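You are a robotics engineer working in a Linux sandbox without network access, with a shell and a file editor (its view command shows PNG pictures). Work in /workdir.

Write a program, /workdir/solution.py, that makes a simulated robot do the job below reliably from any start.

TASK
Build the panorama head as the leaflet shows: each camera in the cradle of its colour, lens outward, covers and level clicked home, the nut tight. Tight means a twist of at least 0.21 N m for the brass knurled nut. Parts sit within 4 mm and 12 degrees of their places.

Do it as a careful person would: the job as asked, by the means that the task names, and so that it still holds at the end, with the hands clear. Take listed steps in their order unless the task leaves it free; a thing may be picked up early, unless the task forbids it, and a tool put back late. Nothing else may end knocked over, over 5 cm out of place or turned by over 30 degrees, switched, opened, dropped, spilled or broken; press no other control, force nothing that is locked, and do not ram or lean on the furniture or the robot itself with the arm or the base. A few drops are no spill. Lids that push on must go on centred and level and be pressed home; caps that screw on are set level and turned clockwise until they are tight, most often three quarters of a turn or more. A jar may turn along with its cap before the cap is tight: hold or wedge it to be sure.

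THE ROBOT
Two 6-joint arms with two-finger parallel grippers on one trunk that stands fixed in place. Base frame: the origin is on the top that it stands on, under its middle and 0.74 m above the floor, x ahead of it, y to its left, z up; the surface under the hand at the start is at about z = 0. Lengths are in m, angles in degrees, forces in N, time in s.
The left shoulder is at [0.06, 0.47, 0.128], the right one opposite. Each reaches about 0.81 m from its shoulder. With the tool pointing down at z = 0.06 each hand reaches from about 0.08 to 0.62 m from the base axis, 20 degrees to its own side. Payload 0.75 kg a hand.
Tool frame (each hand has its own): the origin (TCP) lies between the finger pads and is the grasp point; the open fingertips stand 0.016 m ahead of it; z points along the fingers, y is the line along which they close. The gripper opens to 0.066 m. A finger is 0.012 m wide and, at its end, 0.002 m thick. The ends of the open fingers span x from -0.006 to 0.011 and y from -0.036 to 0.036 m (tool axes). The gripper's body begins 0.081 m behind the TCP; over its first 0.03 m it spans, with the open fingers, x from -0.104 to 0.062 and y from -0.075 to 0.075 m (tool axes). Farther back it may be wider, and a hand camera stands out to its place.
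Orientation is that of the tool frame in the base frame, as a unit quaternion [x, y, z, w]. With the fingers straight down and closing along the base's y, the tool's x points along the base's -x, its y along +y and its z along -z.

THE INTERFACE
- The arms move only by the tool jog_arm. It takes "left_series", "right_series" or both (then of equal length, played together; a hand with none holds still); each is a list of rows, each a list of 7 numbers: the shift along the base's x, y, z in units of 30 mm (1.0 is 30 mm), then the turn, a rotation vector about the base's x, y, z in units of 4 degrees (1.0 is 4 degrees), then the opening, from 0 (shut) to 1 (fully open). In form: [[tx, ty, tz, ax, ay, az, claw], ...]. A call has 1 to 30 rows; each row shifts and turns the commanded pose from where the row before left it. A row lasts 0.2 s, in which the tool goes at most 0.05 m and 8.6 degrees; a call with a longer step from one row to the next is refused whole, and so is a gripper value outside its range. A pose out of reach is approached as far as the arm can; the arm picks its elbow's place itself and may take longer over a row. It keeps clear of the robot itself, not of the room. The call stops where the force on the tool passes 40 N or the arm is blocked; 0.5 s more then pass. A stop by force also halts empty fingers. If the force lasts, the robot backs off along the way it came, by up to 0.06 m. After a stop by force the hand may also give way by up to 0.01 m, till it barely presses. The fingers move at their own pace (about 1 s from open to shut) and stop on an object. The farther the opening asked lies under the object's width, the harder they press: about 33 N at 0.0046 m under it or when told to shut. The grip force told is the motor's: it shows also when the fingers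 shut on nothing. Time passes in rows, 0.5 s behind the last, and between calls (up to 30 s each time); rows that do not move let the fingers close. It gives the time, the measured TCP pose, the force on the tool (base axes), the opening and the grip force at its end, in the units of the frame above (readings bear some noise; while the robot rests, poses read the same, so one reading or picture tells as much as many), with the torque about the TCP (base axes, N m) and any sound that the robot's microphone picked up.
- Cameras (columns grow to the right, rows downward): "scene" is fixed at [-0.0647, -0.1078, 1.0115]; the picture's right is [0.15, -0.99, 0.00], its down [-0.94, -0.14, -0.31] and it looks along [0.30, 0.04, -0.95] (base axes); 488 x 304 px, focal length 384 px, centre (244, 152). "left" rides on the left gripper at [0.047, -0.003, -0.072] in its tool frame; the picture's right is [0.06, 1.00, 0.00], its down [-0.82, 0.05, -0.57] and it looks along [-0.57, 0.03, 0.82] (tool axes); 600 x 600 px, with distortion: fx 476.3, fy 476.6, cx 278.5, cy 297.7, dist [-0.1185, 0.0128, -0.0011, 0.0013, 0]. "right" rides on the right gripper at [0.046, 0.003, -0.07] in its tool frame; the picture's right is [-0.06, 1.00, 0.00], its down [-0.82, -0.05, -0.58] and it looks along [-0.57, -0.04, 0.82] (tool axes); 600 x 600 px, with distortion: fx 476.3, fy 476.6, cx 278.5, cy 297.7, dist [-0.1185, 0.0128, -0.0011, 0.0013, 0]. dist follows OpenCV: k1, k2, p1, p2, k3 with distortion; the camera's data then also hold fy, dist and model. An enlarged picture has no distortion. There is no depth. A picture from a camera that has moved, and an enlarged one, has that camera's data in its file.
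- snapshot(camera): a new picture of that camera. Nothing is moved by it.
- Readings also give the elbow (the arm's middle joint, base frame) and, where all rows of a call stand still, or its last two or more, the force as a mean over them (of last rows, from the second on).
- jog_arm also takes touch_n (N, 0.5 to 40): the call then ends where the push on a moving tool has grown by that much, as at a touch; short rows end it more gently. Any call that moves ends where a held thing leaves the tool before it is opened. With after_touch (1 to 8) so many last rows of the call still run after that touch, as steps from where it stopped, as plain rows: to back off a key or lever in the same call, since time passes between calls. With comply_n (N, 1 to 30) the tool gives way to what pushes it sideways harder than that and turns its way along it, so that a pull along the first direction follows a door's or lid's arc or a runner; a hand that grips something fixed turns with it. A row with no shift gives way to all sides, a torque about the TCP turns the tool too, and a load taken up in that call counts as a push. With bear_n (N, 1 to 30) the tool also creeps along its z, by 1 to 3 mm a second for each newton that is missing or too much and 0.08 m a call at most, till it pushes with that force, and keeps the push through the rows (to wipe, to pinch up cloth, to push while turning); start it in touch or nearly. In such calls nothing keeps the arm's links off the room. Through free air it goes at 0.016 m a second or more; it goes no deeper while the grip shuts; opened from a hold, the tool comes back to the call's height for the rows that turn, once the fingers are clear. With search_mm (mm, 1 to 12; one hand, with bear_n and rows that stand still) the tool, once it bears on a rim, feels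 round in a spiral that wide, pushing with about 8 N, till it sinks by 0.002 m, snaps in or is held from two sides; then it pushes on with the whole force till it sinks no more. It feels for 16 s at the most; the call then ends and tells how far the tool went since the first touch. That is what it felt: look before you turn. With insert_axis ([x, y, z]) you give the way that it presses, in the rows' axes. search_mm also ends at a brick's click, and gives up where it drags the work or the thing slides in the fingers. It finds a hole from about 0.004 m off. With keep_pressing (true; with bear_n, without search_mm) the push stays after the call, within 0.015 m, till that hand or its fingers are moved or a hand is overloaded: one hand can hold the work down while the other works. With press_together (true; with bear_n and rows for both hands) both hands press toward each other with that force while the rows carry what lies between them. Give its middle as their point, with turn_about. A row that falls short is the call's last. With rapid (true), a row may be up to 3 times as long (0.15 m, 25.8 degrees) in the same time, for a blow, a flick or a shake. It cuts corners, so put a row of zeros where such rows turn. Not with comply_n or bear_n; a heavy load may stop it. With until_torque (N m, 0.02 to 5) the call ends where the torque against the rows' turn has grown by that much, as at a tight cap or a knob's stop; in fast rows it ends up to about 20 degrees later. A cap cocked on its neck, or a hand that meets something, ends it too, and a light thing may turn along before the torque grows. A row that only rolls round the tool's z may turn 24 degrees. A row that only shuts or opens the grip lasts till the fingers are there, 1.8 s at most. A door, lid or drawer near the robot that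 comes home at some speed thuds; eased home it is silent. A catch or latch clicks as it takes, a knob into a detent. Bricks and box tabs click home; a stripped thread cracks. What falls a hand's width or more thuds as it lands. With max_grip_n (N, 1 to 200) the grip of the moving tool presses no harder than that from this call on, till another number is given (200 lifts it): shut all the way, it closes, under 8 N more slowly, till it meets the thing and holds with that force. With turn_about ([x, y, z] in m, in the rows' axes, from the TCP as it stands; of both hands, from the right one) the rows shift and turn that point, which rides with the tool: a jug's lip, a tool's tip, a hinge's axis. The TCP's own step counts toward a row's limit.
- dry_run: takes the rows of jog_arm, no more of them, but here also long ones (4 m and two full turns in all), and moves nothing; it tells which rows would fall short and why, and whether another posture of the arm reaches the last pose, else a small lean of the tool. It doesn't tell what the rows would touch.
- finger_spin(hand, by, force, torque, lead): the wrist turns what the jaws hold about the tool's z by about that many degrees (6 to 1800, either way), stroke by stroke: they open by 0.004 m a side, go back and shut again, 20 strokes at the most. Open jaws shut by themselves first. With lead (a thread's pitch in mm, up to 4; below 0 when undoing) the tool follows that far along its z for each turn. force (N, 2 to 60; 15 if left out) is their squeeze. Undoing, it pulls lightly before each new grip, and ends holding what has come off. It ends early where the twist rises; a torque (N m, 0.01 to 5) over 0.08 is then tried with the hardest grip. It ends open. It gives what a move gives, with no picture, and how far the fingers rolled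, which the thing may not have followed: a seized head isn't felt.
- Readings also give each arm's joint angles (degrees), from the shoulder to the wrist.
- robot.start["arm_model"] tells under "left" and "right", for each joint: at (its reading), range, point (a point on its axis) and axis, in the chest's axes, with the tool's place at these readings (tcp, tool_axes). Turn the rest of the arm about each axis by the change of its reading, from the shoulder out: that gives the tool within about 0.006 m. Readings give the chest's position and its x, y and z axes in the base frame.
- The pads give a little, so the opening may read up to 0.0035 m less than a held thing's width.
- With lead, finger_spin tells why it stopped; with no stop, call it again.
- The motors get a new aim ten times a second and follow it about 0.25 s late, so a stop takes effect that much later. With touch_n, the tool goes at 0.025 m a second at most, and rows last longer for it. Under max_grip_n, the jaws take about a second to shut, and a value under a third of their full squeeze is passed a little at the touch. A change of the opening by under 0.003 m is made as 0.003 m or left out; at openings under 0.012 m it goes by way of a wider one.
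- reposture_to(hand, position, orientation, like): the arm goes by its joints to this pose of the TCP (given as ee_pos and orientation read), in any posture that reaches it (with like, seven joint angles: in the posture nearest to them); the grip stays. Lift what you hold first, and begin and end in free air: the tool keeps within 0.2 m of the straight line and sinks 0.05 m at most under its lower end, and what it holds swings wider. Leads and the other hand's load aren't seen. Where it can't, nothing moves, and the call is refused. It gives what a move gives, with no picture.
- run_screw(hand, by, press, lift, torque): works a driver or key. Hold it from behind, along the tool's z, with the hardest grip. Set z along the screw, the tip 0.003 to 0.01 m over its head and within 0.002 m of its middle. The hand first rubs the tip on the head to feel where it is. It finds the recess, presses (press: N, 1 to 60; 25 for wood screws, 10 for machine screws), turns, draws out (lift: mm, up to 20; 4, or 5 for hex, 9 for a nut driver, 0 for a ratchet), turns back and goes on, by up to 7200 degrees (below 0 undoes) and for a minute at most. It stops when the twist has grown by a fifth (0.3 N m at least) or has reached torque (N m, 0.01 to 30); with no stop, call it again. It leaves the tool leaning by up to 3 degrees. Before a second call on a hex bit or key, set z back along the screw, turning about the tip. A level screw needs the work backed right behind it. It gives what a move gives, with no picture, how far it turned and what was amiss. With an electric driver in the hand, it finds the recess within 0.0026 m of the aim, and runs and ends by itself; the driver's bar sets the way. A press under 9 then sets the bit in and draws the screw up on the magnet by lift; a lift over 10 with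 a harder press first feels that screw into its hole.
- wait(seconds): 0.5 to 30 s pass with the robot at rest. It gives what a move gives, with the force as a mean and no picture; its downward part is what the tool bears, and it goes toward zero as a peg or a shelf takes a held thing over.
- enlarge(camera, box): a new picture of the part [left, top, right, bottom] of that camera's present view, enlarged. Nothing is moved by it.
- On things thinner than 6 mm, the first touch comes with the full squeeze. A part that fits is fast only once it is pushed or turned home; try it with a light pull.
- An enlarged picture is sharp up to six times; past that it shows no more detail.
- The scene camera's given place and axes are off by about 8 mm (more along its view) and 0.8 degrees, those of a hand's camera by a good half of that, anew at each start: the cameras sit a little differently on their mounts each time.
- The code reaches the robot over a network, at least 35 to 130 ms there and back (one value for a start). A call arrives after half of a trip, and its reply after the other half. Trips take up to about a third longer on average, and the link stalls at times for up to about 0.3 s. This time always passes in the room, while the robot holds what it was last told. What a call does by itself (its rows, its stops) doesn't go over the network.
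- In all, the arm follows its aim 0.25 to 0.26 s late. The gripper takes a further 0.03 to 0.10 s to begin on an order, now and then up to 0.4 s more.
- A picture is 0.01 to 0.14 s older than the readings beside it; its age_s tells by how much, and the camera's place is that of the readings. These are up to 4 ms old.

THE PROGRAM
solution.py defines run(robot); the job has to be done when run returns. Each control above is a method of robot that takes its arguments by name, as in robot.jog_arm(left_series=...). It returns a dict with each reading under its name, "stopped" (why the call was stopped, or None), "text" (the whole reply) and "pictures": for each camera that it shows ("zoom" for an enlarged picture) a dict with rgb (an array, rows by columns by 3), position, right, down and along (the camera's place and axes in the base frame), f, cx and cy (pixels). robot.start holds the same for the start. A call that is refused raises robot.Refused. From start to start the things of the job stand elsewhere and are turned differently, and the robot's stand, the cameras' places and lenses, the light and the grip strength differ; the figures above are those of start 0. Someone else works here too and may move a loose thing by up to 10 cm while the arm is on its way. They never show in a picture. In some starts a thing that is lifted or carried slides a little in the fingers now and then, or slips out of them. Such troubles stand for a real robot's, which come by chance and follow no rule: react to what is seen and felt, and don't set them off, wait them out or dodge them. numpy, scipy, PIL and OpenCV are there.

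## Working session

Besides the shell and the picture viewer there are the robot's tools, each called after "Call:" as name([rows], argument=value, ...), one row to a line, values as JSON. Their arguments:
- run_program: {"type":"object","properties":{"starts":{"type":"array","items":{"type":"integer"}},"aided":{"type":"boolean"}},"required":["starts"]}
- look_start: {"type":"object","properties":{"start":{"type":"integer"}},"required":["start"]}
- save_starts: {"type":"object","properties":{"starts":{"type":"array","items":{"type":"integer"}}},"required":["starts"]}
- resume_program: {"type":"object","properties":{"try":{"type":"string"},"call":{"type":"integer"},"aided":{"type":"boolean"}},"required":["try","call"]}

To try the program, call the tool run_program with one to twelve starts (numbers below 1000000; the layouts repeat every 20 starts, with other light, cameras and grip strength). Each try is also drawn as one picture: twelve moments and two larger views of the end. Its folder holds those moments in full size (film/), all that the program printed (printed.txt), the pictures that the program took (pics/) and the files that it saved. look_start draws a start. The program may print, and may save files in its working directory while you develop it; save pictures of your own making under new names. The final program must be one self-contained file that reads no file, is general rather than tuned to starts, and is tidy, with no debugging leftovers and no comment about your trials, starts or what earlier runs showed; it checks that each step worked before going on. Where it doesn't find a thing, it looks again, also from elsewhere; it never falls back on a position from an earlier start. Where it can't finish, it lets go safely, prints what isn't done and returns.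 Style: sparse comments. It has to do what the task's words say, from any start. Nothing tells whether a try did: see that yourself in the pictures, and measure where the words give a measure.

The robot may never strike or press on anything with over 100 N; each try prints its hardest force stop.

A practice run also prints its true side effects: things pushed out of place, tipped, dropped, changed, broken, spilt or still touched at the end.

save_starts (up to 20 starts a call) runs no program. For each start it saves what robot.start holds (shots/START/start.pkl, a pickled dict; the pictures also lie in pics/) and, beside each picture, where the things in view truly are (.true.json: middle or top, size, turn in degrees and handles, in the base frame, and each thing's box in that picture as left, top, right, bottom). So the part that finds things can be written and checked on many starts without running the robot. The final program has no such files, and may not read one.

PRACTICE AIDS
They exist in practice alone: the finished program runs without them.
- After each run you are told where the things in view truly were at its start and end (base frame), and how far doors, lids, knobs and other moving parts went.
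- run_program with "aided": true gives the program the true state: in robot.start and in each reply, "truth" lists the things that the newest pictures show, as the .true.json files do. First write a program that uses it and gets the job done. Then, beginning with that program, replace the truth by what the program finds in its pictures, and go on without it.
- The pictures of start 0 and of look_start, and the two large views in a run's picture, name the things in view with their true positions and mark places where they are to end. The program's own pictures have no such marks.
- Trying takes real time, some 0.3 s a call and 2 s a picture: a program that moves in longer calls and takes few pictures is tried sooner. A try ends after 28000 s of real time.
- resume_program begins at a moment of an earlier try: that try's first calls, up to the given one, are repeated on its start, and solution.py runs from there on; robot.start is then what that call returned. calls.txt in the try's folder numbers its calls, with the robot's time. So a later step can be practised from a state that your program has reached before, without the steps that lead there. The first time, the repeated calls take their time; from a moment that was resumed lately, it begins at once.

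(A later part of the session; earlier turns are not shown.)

View /workdir/pics/sc0.png

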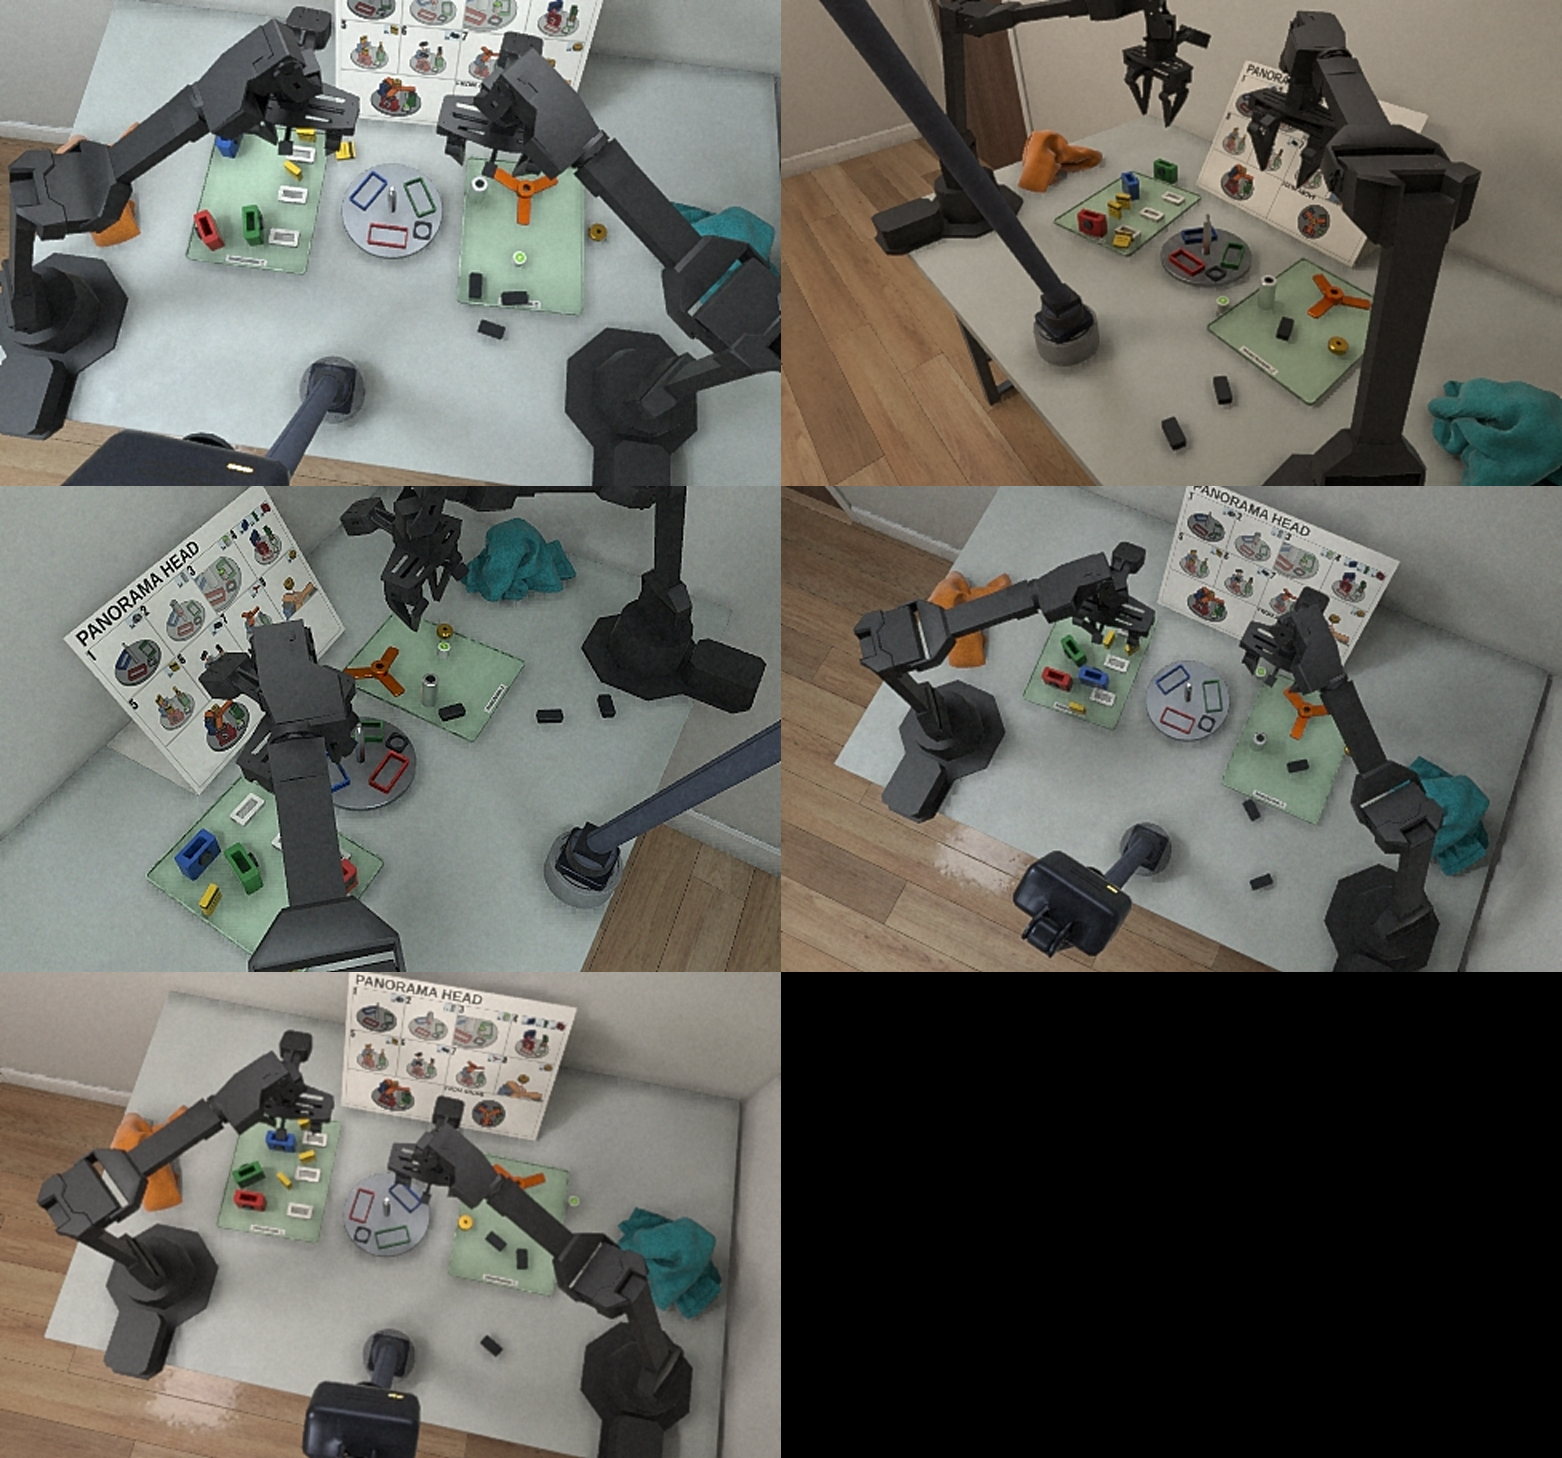

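View /workdir/pics/sc1.png

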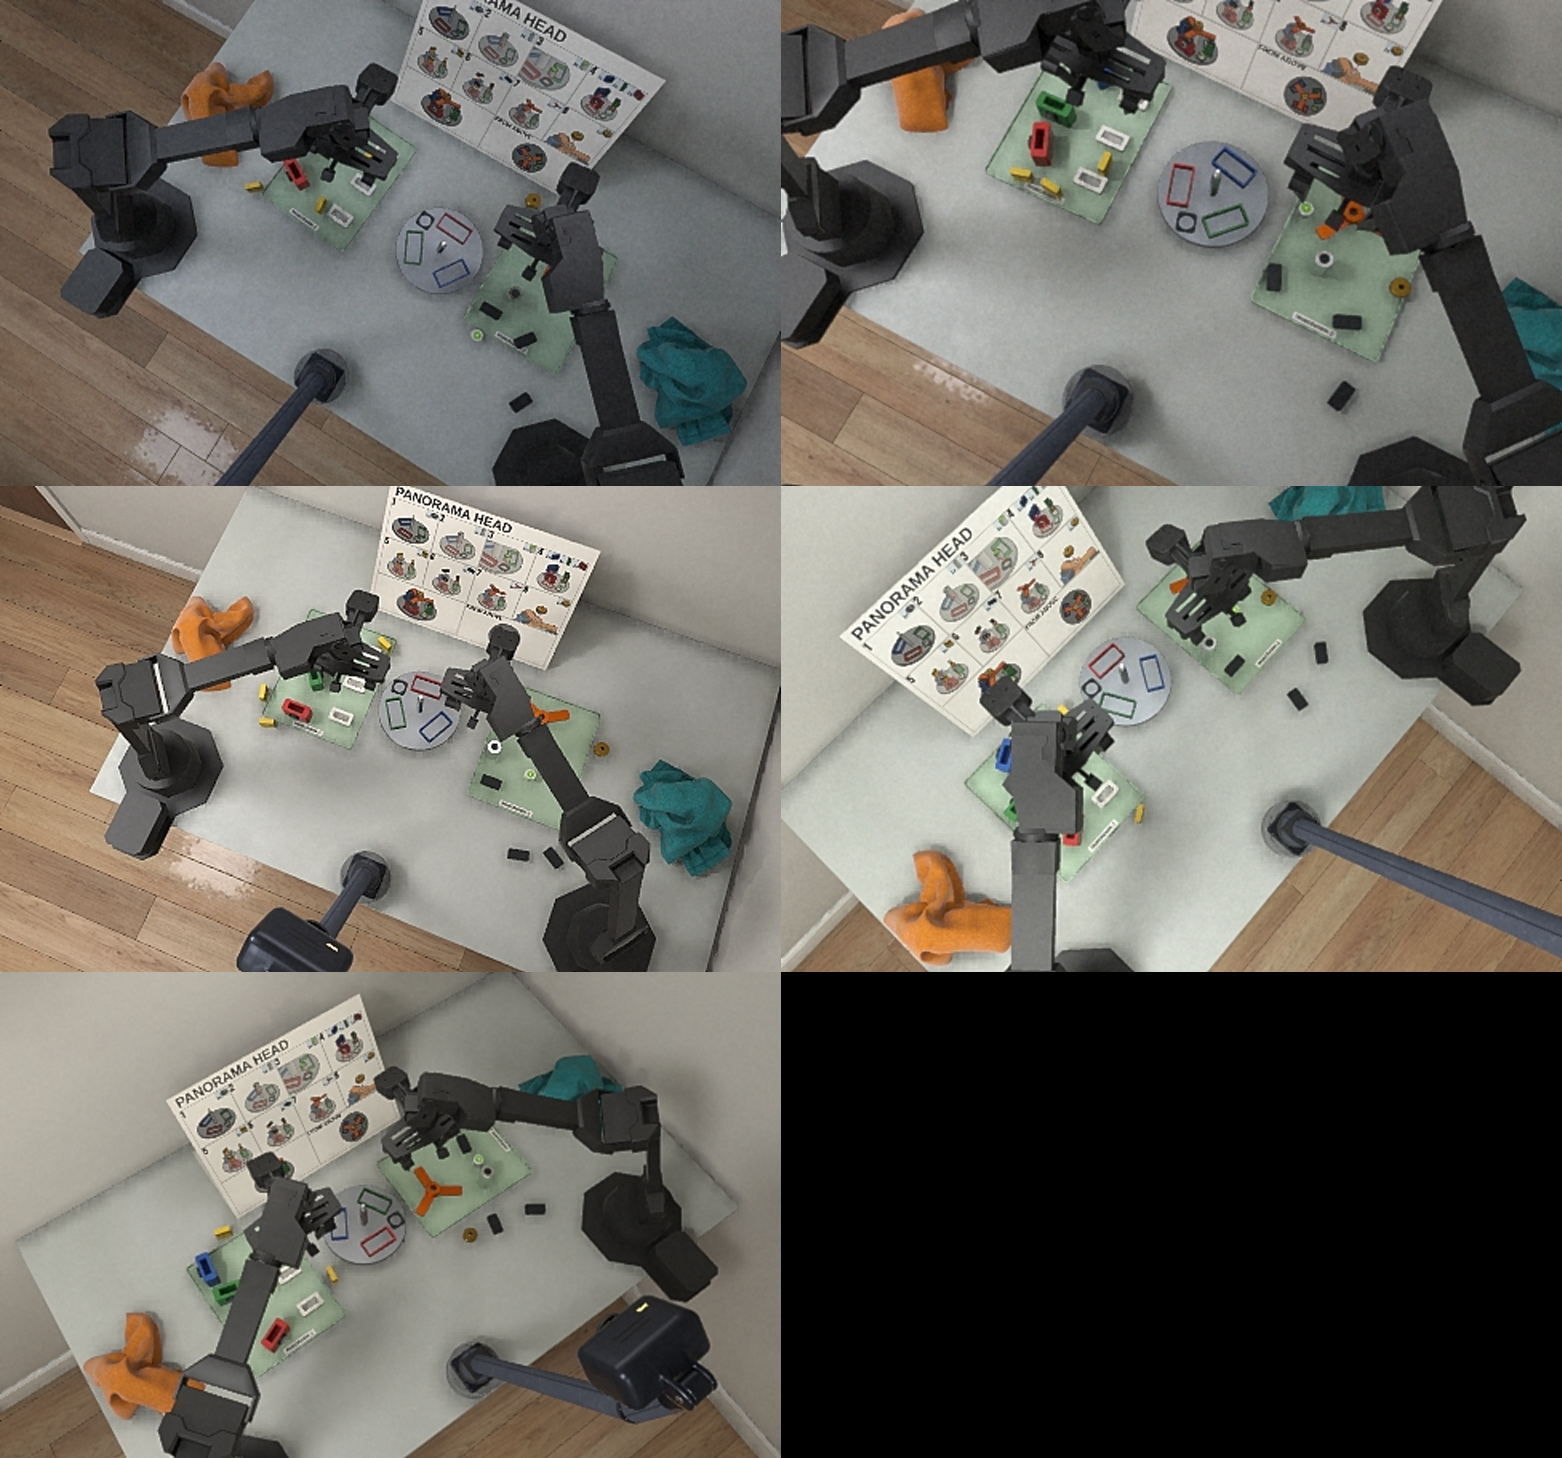

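```bash
cd /workdir; python3 -c "
import json,pickle
short={'round steel head':'head','red mini camera':'R','green mini camera':'G','blue mini camera':'B','yellow power cell':'cell','silver spacer tube':'tube','orange three-armed clamp':'clamp','black cell cover':'cov','brass knurled nut':'nut','white bubble level':'lev','green camera tray':'ctray','green clamp parts tray':'ptray','panorama head leaflet':'leaf'}
for s in range(7,20):
    seen={}
    for c in ('scene','left','right'):
        d=json.load(open(f'shots/{s}/pics/000_{c}.true.json'))
        for t in d['things']: seen[(t['name'],tuple(t['centre']))]=t
    print('START',s, '; '.join(f\"{short.get(t['name'],t['name'])} {int(t['centre'][0]*1000)},{int(t['centre'][1]*1000)},{int(t['centre'][2]*1000)} y{t['yaw']:.0f}\"+(f\" T{t['tilt']}\" if t['tilt'] else '') for t in seen.values()))
for s in range(20):
    d=pickle.load(open(f'shots/{s}/start.pkl','rb'))
    p=d['pictures']
    print(s,d['left_ee_pos'],d['right_ee_pos'],d['arm_model']['left']['point'][0],d['chest position'],p['scene']['position'],p['scene']['f'],p['scene']['rgb'].shape,p['left']['f'],p['left']['cx'],p['left']['cy'],p['left']['dist'][:2],p['left']['rgb'].shape)
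"
```

```text
START 7 head 367,26,52 y92; R 263,265,26 y-91; cell 475,149,21 y67; G 355,261,26 y35; cell 220,316,17 y-70; cell 278,351,17 y-165; tube 336,-148,33 y10; clamp 451,-231,13 y31; cov 276,-169,11 y-90; cov 156,-270,7 y103; cov 177,-338,7 y57; nut 428,-362,8 y60; lev 318,-238,15 y-15; ctray 368,235,7 y-90; ptray 368,-234,5 y-90; leaf 651,13,133 y-90
START 8 head 411,-6,52 y86; R 291,262,26 y127; cell 220,162,17 y119; G 390,292,26 y92; cell 448,116,17 y179; B 471,246,26 y119; cell 397,222,21 y-61; tube 333,-155,33 y12; clamp 453,-251,13 y155; cov 276,-169,11 y-90; cov 143,-200,7 y-14; cov 168,-303,7 y137; nut 317,-319,12 y57; lev 348,-249,15 y43; ptray 368,-235,5 y-90; ctray 368,235,7 y-90
START 9 head 368,0,52 y-90; R 264,270,26 y-66; cell 370,226,21 y-150; G 388,301,26 y-103; cell 310,116,17 y174; B 457,316,26 y172; cell 512,249,17 y75; tube 302,-265,33 y0; clamp 361,-164,13 y86; cov 400,-285,11 y-14; cov 192,-316,7 y57; cov 214,-225,7 y-16; nut 223,-166,8 y-23; lev 347,-282,15 y72; ctray 361,243,7 y-89; ptray 368,-234,5 y0
START 10 head 290,-1,52 y89; R 241,300,26 y-58; cell 365,184,21 y179; G 347,325,26 y-166; cell 209,191,21 y81; B 417,268,26 y-93; cell 318,268,21 y36; tube 269,-181,33 y21; clamp 384,-235,13 y-90; cov 226,-169,11 y-90; cov 159,-274,7 y75; cov 226,-301,11 y-90; nut 298,-279,12 y93; lev 288,-235,15 y-90; ptray 318,-235,5 y-90; ctray 327,247,7 y-92
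START 11 head 409,33,52 y-89; R 344,233,26 y102; cell 266,311,21 y107; G 381,316,26 y-163; cell 483,280,21 y-17; B 486,356,26 y44; cell 273,240,21 y-134; tube 442,-272,33 y103; clamp 434,-185,13 y-90; cov 308,-311,7 y-178; cov 165,-233,7 y-90; cov 116,-164,7 y-97; nut 327,-179,12 y-156; lev 329,-112,15 y119; ptray 368,-185,5 y-90; ctray 384,290,7 y-92
START 12 head 327,-46,52 y-159; R 311,236,26 y93; cell 333,172,21 y-165; G 393,221,26 y134; cell 335,141,21 y-172; cell 269,151,21 y-170; tube 368,-231,33 y70; clamp 455,-287,13 y-91; cov 297,-220,11 y-91; cov 210,-296,7 y-140; cov 290,-284,11 y108; nut 407,-377,12 y-65 T3; lev 359,-286,15 y-91; ctray 373,207,7 y-83; ptray 389,-286,5 y-91; leaf 637,-67,133 y-90
START 13 head 367,-28,52 y-94; R 208,224,26 y-136; cell 282,279,21 y-81; G 315,190,26 y-36; cell 464,201,17 y-87; B 390,238,26 y-91; cell 390,138,23 y-91; tube 288,-219,33 y-90; clamp 384,-285,13 y-90; cov 244,-205,11 y-96; cov 135,-298,7 y30; cov 21,-291,7 y-53; nut 288,-351,12 y-90; lev 288,-285,15 y-90; ctray 308,198,7 y-91; ptray 318,-285,5 y-90
START 14 head 368,-50,52 y-90; R 251,258,26 y-124; cell 273,175,21 y-154; G 371,212,26 y74; cell 387,292,21 y10; B 462,205,26 y80; cell 329,155,21 y14; tube 276,-225,33 y-62; clamp 434,-285,13 y-90; cov 347,-278,11 y-64; cov 259,-290,11 y58; cov 137,-285,7 y149; nut 338,-351,12 y-90; lev 429,-428,11 y-180 T90; ctray 358,200,7 y-89; ptray 368,-285,5 y-90
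START 15 head 318,50,52 y-90; R 219,302,26 y136; cell 287,265,21 y60; G 319,327,26 y-90; cell 437,167,17 y148; B 420,292,26 y174; cell 378,201,21 y106; tube 313,-122,33 y-94; clamp 404,-194,13 y-94; cov 251,-118,11 y-94; cov 130,-190,7 y-17; cov 152,-252,7 y-4; nut 304,-254,12 y-94; lev 319,-172,15 y-69; ctray 318,285,7 y-90; ptray 338,-190,5 y-94
START 16 head 281,-39,52 y178; R 239,246,26 y-98; cell 252,149,21 y101; G 323,252,26 y44; cell 310,182,21 y9; B 392,188,26 y91; cell 351,142,21 y172; tube 288,-219,33 y-90; clamp 384,-285,13 y-90; cov 239,-223,11 y120; cov 133,-252,7 y79; cov 161,-337,7 y-85; nut 280,-311,12 y-91; lev 356,-370,15 y173; ctray 311,193,7 y-98; leaf 589,-64,133 y-94
START 17 head 344,-9,52 y173; R 287,263,26 y-102; cell 258,187,21 y114; G 382,297,26 y114; cell 372,177,23 y-90; B 446,260,26 y-70; cell 421,352,17 y-5; tube 333,-309,33 y106; clamp 434,-235,13 y-90; cov 313,-189,11 y105; cov 149,-210,7 y64; cov 150,-322,7 y57; nut 449,-352,10 y-135 T14; lev 484,-151,15 y-16; ptray 368,-235,5 y-90; ctray 368,235,7 y-90
START 18 head 368,0,52 y-90; R 270,293,26 y-118; cell 305,217,21 y-10; G 450,287,26 y-82; cell 421,202,21 y20; B 537,132,22 y88 T43; cell 251,174,21 y-137; tube 338,-169,33 y-90; clamp 434,-235,13 y-90; cov 324,-244,11 y35; cov 263,-308,11 y-173; cov 210,-246,7 y-116; nut 448,-118,10 y71 T14; lev 408,-321,15 y147; ctray 368,235,7 y-90; ptray 368,-235,5 y-90
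START 19 head 368,50,52 y-90; R 269,311,26 y-75; cell 229,293,21 y120; G 338,325,26 y67; cell 410,368,21 y17; B 429,314,26 y68; cell 256,222,21 y67; tube 517,-153,29 y-164; clamp 434,-185,13 y-90; cov 517,-213,7 y-96; cov 252,-139,11 y-76; cov 212,-298,7 y3; nut 352,-302,10 y40 T14; lev 414,-272,15 y94; ctray 356,290,7 y-75; ptray 368,-185,5 y-90
0 [0.2831, 0.0636, 0.2949] [0.3007, -0.1873, 0.282] [0.06, 0.47, -0.048] [0.0003, -0.0, 0.1279] [-0.0647 -0.1078  1.0115] 383.8 (304, 488, 3) 476.3 278.5 297.7 [-0.1185  0.0128] (600, 600, 3)
1 [0.3229, 0.1461, 0.2554] [0.3231, -0.1451, 0.2553] [0.06, 0.47, -0.048] [0.0, 0.0, 0.1279] [-0.2659 -0.5348  0.6343] 324.0 (304, 488, 3) 476.3 278.5 297.7 [-0.1185  0.0128] (600, 600, 3)
2 [0.3058, 0.1795, 0.2556] [0.3334, -0.1199, 0.2545] [0.06, 0.47, -0.048] [-0.0, 0.0002, 0.1279] [0.0154 0.4907 0.8771] 417.6 (304, 488, 3) 476.3 278.5 297.7 [-0.1185  0.0128] (600, 600, 3)
3 [0.2998, 0.1896, 0.2554] [0.3421, -0.0926, 0.2543] [0.06, 0.47, -0.048] [0.0002, 0.0001, 0.128] [-0.1013 -0.0905  1.3352] 417.6 (304, 488, 3) 476.3 278.5 297.7 [-0.1185  0.0128] (600, 600, 3)
4 [0.3366, 0.2485, 0.2396] [0.2894, -0.0203, 0.2156] [0.06, 0.47, -0.048] [-0.0, 0.0, 0.1279] [-0.1063 -0.0114  1.3144] 417.6 (304, 488, 3) 476.3 278.5 297.7 [-0.1185  0.0128] (600, 600, 3)
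5 [0.3335, 0.1207, 0.2451] [0.3673, -0.1994, 0.2175] [0.06, 0.47, -0.048] [-0.0, -0.0, 0.1281] [ 0.1511 -0.0668  1.0249] 316.1 (304, 488, 3) 476.3 278.5 297.7 [-0.1185  0.0128] (600, 600, 3)
6 [0.3232, 0.1457, 0.2748] [0.3156, -0.1624, 0.2824] [0.06, 0.47, -0.048] [-0.0002, -0.0001, 0.1278] [ 0.0237 -0.0906  0.9607] 404.7 (304, 488, 3) 476.3 278.5 297.7 [-0.1185  0.0128] (600, 600, 3)
7 [0.3192, 0.1547, 0.2393] [0.343, -0.0898, 0.2171] [0.06, 0.47, -0.048] [-0.0001, 0.0001, 0.1282] [-0.0357 -0.0806  1.3802] 417.6 (304, 488, 3) 476.3 278.5 297.7 [-0.1185  0.0128] (600, 600, 3)
8 [0.3111, 0.1704, 0.274] [0.3288, -0.1313, 0.2172] [0.06, 0.47, -0.048] [0.0001, 0.0001, 0.128] [0.1473 0.1568 1.0234] 345.1 (304, 488, 3) 476.3 278.5 297.7 [-0.1185  0.0128] (600, 600, 3)
9 [0.316, 0.1613, 0.2557] [0.3373, -0.1097, 0.2544] [0.06, 0.47, -0.048] [0.0001, -0.0002, 0.1278] [-0.0744  0.2723  1.294 ] 417.6 (304, 488, 3) 476.3 278.5 297.7 [-0.1185  0.0128] (600, 600, 3)
10 [0.3037, 0.1824, 0.2677] [0.3361, -0.1121, 0.2177] [0.06, 0.47, -0.048] [0.0001, -0.0001, 0.1279] [0.0583 0.0427 1.003 ] 369.0 (304, 488, 3) 476.3 278.5 297.7 [-0.1185  0.0128] (600, 600, 3)
11 [0.3204, 0.1515, 0.2183] [0.3297, -0.1283, 0.2488] [0.06, 0.47, -0.048] [-0.0, 0.0001, 0.1278] [-0.0436  0.1445  1.3377] 417.6 (304, 488, 3) 476.3 278.5 297.7 [-0.1185  0.0128] (600, 600, 3)
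12 [0.3434, 0.0871, 0.2164] [0.3029, -0.1842, 0.2871] [0.06, 0.47, -0.048] [-0.0, 0.0, 0.1279] [0.0219 0.0161 0.9889] 370.4 (304, 488, 3) 476.3 278.5 297.7 [-0.1185  0.0128] (600, 600, 3)
13 [0.3339, 0.1179, 0.2166] [0.3762, -0.1822, 0.2178] [0.06, 0.47, -0.048] [0.0001, -0.0, 0.128] [-0.041  -0.0732  0.9731] 376.9 (304, 488, 3) 476.3 278.5 297.7 [-0.1185  0.0128] (600, 600, 3)
14 [0.3461, 0.0754, 0.254] [0.2896, -0.2046, 0.2831] [0.06, 0.47, -0.048] [0.0001, -0.0001, 0.128] [-0.065  -0.1061  1.3686] 417.6 (304, 488, 3) 476.3 278.5 297.7 [-0.1185  0.0128] (600, 600, 3)
15 [0.3169, 0.1586, 0.2551] [0.2775, -0.0842, 0.2897] [0.06, 0.47, -0.048] [0.0, -0.0, 0.1278] [0.036  0.1624 1.0166] 380.7 (304, 488, 3) 476.3 278.5 297.7 [-0.1185  0.0128] (600, 600, 3)
16 [0.3431, 0.0886, 0.2165] [0.2634, -0.1207, 0.2798] [0.06, 0.47, -0.048] [0.0001, -0.0, 0.1283] [ 0.0448 -0.2556  0.9621] 360.4 (304, 488, 3) 476.3 278.5 297.7 [-0.1185  0.0128] (600, 600, 3)
17 [0.3138, 0.1647, 0.2407] [0.3267, -0.1363, 0.2175] [0.06, 0.47, -0.048] [0.0001, -0.0001, 0.1278] [-0.0977  1.1183  0.4677] 417.6 (304, 488, 3) 476.3 278.5 297.7 [-0.1185  0.0128] (600, 600, 3)
18 [0.323, 0.1471, 0.2549] [0.2718, -0.1011, 0.3003] [0.06, 0.47, -0.048] [0.0, 0.0001, 0.1281] [0.142  0.7926 0.4311] 417.6 (304, 488, 3) 476.3 278.5 297.7 [-0.1185  0.0128] (600, 600, 3)
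19 [0.3185, 0.1557, 0.2553] [0.2808, -0.0736, 0.2869] [0.06, 0.47, -0.048] [0.0001, -0.0, 0.1281] [ 0.0771 -0.1019  1.0188] 375.5 (304, 488, 3) 476.3 278.5 297.7 [-0.1185  0.0128] (600, 600, 3)
```

```bash
cd /workdir; python3 -c "
import cv2,numpy as np
ims=[cv2.imread(f'shots/{s}/pics/000_scene.png') for s in range(10,20)]
ims+= [ims[0]*0]*2
cv2.imwrite(f'pics/sc2.png',np.vstack([np.hstack(ims[i*3:i*3+3]) for i in range(4)]))
"
cat > solution.py <<'EOF'
import numpy as np
def run(robot):
    print([m for m in dir(robot) if not m.startswith('_')])
    r=robot.jog_arm(left_series=[[0,1.0,0,0,0,0,1]]*8, right_series=[[0,-1.0,0,0,0,0,1]]*6+[[0,0,0,0,0,0,1]]*2)
    print(r['text'])
    print(r.keys(), r['pictures'].keys())
    r=robot.snapshot(camera='scene')
    print(r['text'])
    for box in ([190,30,270,80],[260,30,340,80],[200,60,280,110],[260,70,340,120],[310,50,390,100],[200,20,360,120],[215,105,295,165]):
        r=robot.enlarge(camera='scene',box=box)
        p=r['pictures']['zoom']
        print(box,{k:(v if k!='rgb' else v.shape) for k,v in p.items()})
    print(r['text'])
EOF
```

```text
(no output)
```

View /workdir/pics/sc2.png

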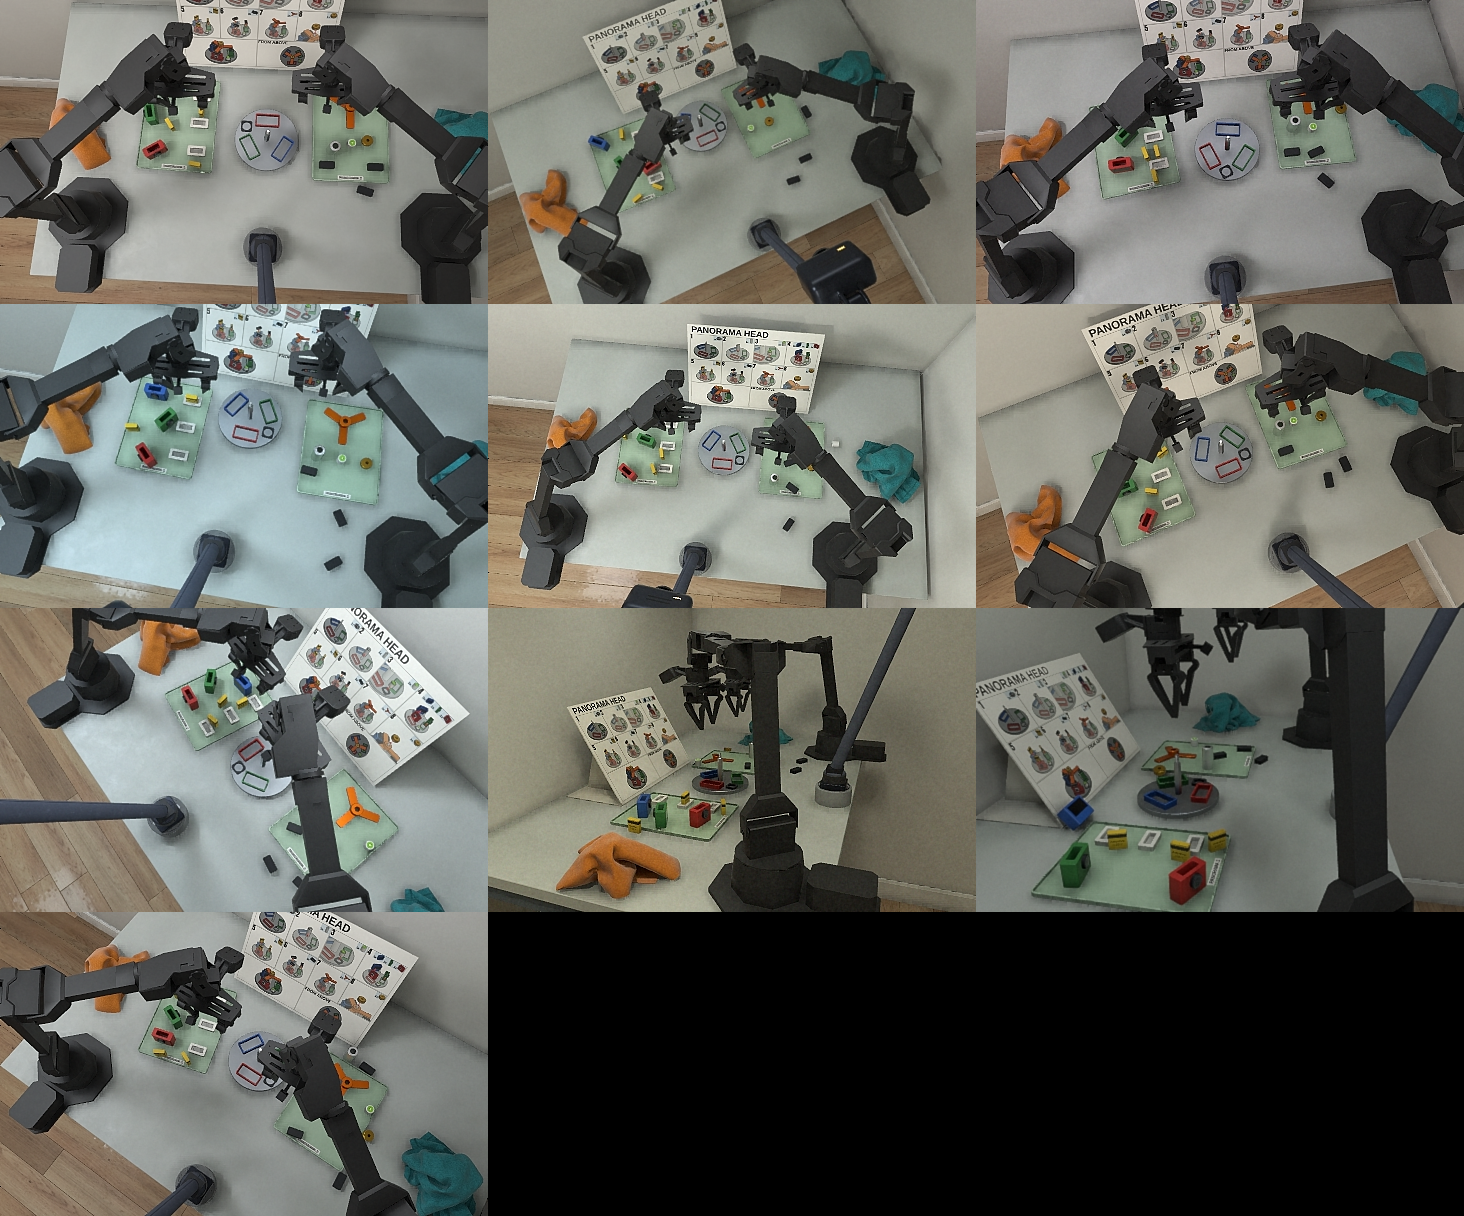

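Call:
run_program(starts=[4], aided=true)

```text
start 4: the program ran to its end; ended at 3 s after 9 calls; force stops 0; side effects: none; picture: runs/002_start4/film.png
truly, at the start (base frame, m): round steel head middle [0.278, 0.064, 0.052], turned 175.0 degrees; red mini camera middle [0.24, 0.337, 0.026], turned -87.0 degrees; yellow power cell middle [0.36, 0.249, 0.021], turned 121.0 degrees; green mini camera middle [0.298, 0.356, 0.026], turned 129.0 degrees; yellow power cell middle [0.3, 0.281, 0.021], turned -124.0 degrees; blue mini camera middle [0.377, 0.309, 0.026], turned -87.0 degrees; yellow power cell middle [0.435, 0.269, 0.021], turned 128.0 degrees; orange three-armed clamp middle [0.384, -0.185, 0.013], turned -90.0 degrees; black cell cover middle [0.269, -0.163, 0.011], turned -120.0 degrees; black cell cover middle [0.244, -0.22, 0.011], turned -169.0 degrees; black cell cover middle [0.063, -0.189, 0.007], turned -120.0 degrees; brass knurled nut middle [0.293, -0.095, 0.012], turned -96.0 degrees; white bubble level middle [0.383, -0.303, 0.011], turned 11.0 degrees; green camera tray middle [0.321, 0.299, 0.007], turned -87.0 degrees; green clamp parts tray middle [0.318, -0.185, 0.005], turned -90.0 degrees; panorama head leaflet middle [0.597, 0.003, 0.133], turned -89.0 degrees
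truly, at the end (base frame, m): round steel head middle [0.278, 0.064, 0.052], turned 175.0 degrees; red mini camera middle [0.24, 0.337, 0.026], turned -87.0 degrees; yellow power cell middle [0.36, 0.249, 0.021], turned 121.0 degrees; green mini camera middle [0.298, 0.356, 0.026], turned 129.0 degrees; yellow power cell middle [0.3, 0.281, 0.021], turned -124.0 degrees; blue mini camera middle [0.377, 0.309, 0.026], turned -87.0 degrees; yellow power cell middle [0.435, 0.269, 0.021], turned 128.0 degrees; silver spacer tube middle [0.277, -0.331, 0.029], turned 171.0 degrees; orange three-armed clamp middle [0.384, -0.185, 0.013], turned -90.0 degrees; black cell cover middle [0.269, -0.163, 0.011], turned -120.0 degrees; black cell cover middle [0.244, -0.22, 0.011], turned -169.0 degrees; black cell cover middle [0.063, -0.189, 0.007], turned -120.0 degrees; brass knurled nut middle [0.293, -0.095, 0.012], turned -96.0 degrees; white bubble level middle [0.383, -0.303, 0.011], turned 11.0 degrees; green clamp parts tray middle [0.318, -0.185, 0.005], turned -90.0 degrees; towel middle [0.301, 0.565, 0.029], its own corners [[0.396, 0.522, 0.005], [0.363, 0.614, 0.001], [0.217, 0.573, 0.001], [0.258, 0.509, 0.001]], 29% lying open
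ict_keys(['stopped', 'text', 'time', 'left_ee_pos', 'left_orientation', 'left_ft_force', 'left_moment', 'left_opening', 'left_grasp_force', 'left_joint angles', 'left_elbow', 'right_ee_pos', 'right_orientation', 'right_ft_force', 'right_moment', 'right_opening', 'right_grasp_force', 'right_joint angles', 'right_elbow', "left joints allow a turn about the tool's z of", "right joints allow a turn about the tool's z of", 'chest position', 'chest axes', 'truth', 'pictures']) dict_keys([])
taken
[190, 30, 270, 80] {'position': array([-0.1063, -0.0114,  1.3144]), 'right': array([ 0.2116, -0.9774,  0.    ]), 'down': array([-0.9342, -0.2023, -0.2939]), 'along': array([ 0.2872,  0.0622, -0.9558]), 'f': 2539.1, 'cx': 329.1, 'cy': 741.8, 'age_s': 0.052, 'rgb': (304, 488, 3)}
[260, 30, 340, 80] {'position': array([-0.1063, -0.0114,  1.3144]), 'right': array([ 0.2116, -0.9774,  0.    ]), 'down': array([-0.9342, -0.2023, -0.2939]), 'along': array([ 0.2872,  0.0622, -0.9558]), 'f': 2539.1, 'cx': -96.5, 'cy': 741.8, 'age_s': 0.026, 'rgb': (304, 488, 3)}
[200, 60, 280, 110] {'position': array([-0.1063, -0.0114,  1.3144]), 'right': array([ 0.2116, -0.9774,  0.    ]), 'down': array([-0.9342, -0.2023, -0.2939]), 'along': array([ 0.2872,  0.0622, -0.9558]), 'f': 2539.1, 'cx': 268.3, 'cy': 559.4, 'age_s': 0.043, 'rgb': (304, 488, 3)}
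[260, 70, 340, 120] {'position': array([-0.1063, -0.0114,  1.3144]), 'right': array([ 0.2116, -0.9774,  0.    ]), 'down': array([-0.9342, -0.2023, -0.2939]), 'along': array([ 0.2872,  0.0622, -0.9558]), 'f': 2539.1, 'cx': -96.5, 'cy': 498.6, 'age_s': 0.036, 'rgb': (304, 488, 3)}
[310, 50, 390, 100] {'position': array([-0.1063, -0.0114,  1.3144]), 'right': array([ 0.2116, -0.9774,  0.    ]), 'down': array([-0.9342, -0.2023, -0.2939]), 'along': array([ 0.2872,  0.0622, -0.9558]), 'f': 2539.1, 'cx': -400.5, 'cy': 620.2, 'age_s': 0.02, 'rgb': (304, 488, 3)}
[200, 20, 360, 120] {'position': array([-0.1063, -0.0114,  1.3144]), 'right': array([ 0.2116, -0.9774,  0.    ]), 'down': array([-0.9342, -0.2023, -0.2939]), 'along': array([ 0.2872,  0.0622, -0.9558]), 'f': 1269.6, 'cx': 134.6, 'cy': 401.3, 'age_s': 0.027, 'rgb': (304, 488, 3)}
[215, 105, 295, 165] {'position': array([-0.1063, -0.0114,  1.3144]), 'right': array([ 0.2116, -0.9774,  0.    ]), 'down': array([-0.9342, -0.2023, -0.2939]), 'along': array([ 0.2872,  0.0622, -0.9558]), 'f': 2115.9, 'cx': 188.3, 'cy': 238.1, 'age_s': 0.02, 'rgb': (304, 488, 3)}
5.07 times; it has an f, cx and cy of its own
```

```bash
cd /workdir; ls -R runs/002_start4 | head -60; head -c 3000 runs/002_start4/printed.txt; cat runs/002_start4/calls.txt; python3 -c "
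import cv2,numpy as np,glob
fs=sorted(glob.glob('runs/002_start4/pics/*zoom*.png'))
ims=[cv2.resize(cv2.imread(f),None,fx=1.5,fy=1.5,interpolation=cv2.INTER_CUBIC) for f in fs][:6]
cv2.imwrite(f'pics/a.png',np.vstack([np.hstack(ims[i*2:i*2+2]) for i in range(3)]))
"
```

```text
runs/002_start4:
calls.txt
film
film.png
pics
printed.txt
solution.py

runs/002_start4/film:
00_0s.png
01_0s.png
02_0s.png
03_2s.png
04_2s.png
05_2s.png
06_2s.png
07_2s.png
08_2s.png
09_3s.png
10_3s.png
11_3s.png

runs/002_start4/pics:
000_left.json
000_left.png
000_right.json
000_right.png
000_scene.json
000_scene.png
002_scene.json
002_scene.png
003_zoom.json
003_zoom.png
004_zoom.json
004_zoom.png
005_zoom.json
005_zoom.png
006_zoom.json
006_zoom.png
007_zoom.json
007_zoom.png
008_zoom.json
008_zoom.png
009_zoom.json
009_zoom.png
['Refused', 'start']
time: 2.2
left_ee_pos: [0.3392, 0.4888, 0.2387]
left_orientation: [0.001, 1.0, -0.002, -0.007]
left_ft_force: [4.7, 0.5, 1.5]
left_moment: [-0.02, -0.11, 0.02]
left_opening: 0.066
left_grasp_force: 0.0
left_joint angles: [-3.9, -14.5, 0.0, 103.5, 0.1, 91.8, -4.1]
left_elbow: [0.0431, 0.4689, 0.4331]
right_ee_pos: [0.2915, -0.1997, 0.2148]
right_orientation: [0.0, 1.0, -0.01, -0.008]
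right_ft_force: [4.3, 4.5, 3.0]
right_moment: [-0.1, 0.08, -0.04]
right_opening: 0.066
right_grasp_force: 0.0
right_joint angles: [49.4, 0.3, 0.0, 92.2, 0.0, 88.9, 49.3]
right_elbow: [0.1001, -0.423, 0.4282]
left joints allow a turn about the tool's z of: [170.0, -180.0]
right joints allow a turn about the tool's z of: [120.0, -220.0]
chest position: [-0.0, 0.0, 0.1279]
chest axes: [[1.0, 0.0, 0.0], [0.0, 1.0, 0.0], [0.0, 0.0, 1.0]]
dict_keys(['stopped', 'text', 'time', 'left_ee_pos', 'left_orientation', 'left_ft_force', 'left_moment', 'left_opening', 'left_grasp_force', 'left_joint angles', 'left_elbow', 'right_ee_pos', 'right_orientation', 'right_ft_force', 'right_moment', 'right_opening', 'right_grasp_force', 'right_joint angles', 'right_elbow', "left joints allow a turn about the tool's z of", "right joints allow a turn about the tool's z of", 'chest position', 'chest axes', 'truth', 'pictures']) dict_keys([])
taken
[190, 30, 270, 80] {'position': array([-0.1063, -0.0114,  1.3144]), 'right': array([ 0.2116, -0.9774,  0.    ]), 'down': array([-0.9342, -0.2023, -0.2939]), 'along': array([ 0.2872,  0.0622, -0.9558]), 'f': 2539.1, 'cx': 329.1, 'cy': 741.8, 'age_s': 0.052, 'rgb': (304, 488, 3)}
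[260, 30, 340, 80] {'position': array([-0.1063, -0.0114,  1.3144]), 'right': array([ 0.2116, -0.9774,  0.    ]), 'down': array([-0.9342, -0.2023, -0.2939]), 'along': array([ 0.2872,  0.0622, -0.9558]), 'f': 2539.1, 'cx': -96.5, 'cy': 741.8, 'age_s': 0.026, 'rgb': (304, 488, 3)}
[200, 60, 280, 110] {'position': array([-0.1063, -0.0114,  1.3144]), 'right': array([ 0.2116, -0.9774,  0.    ]), 'down': array([-0.9342, -0.2023, -0.2939]), 'along': array([ 0.2872,  0.0622, -0.9558]), 'f': 2539.1, 'cx': 268.3, 'cy': 559.4, 'age_s': 0.043, 'rgb': (304, 488, 3)}
[260, 70, 340, 120] {'position': array([-0.1063, -0.0114,  1.3144]), 'right': array([ 0.2116, -0.9774,  0.    ]), 'down': array([-0.9342, -0.2023, -0.2939]), 'along': array([ 0.2872,  0.0622, -0.9558]), 'f': 2539.1, 'cx': -96.5, 'cy': 498.6, 'age_s': 0.036, 'rgb': (304, 488, 3)}
[310, 50, 390, 100] {'position': array([-0.1063, -0.0114,  1.3144]), 'right': array([ 0.2116, -0.9774,  0.    ]), 'down': array([-0.9342, -0.2023, -0.2939]), 'along': array([ 0.2872,  0.0622, -0.9558]), 'f': 2539.1, 'cx': -400.5, 'cy': 620.2, 'age_s': 0.02, 'rgb': (304, 488, 3)}
[200, 20, 360, 120] {'position': array([-0.1063, -0.0114,  1.3144]), 'right': array([ 0.2116, -0.9774,  0.    ]), 'down': array([-0.9342, -0.2023, -0.2939]), 'along': array([ 0.2872,  0.0622, -0.9558]), 'f': 1269.6, 'cx': 134.6, 'cy': 401.3, 'age_s': 0.027, 'rg1 2.2 s jog_arm
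2 2.2 s snapshot
3 2.3 s enlarge
4 2.3 s enlarge
5 2.4 s enlarge
6 2.4 s enlarge
7 2.5 s enlarge
8 2.5 s enlarge
9 2.6 s enlarge
```

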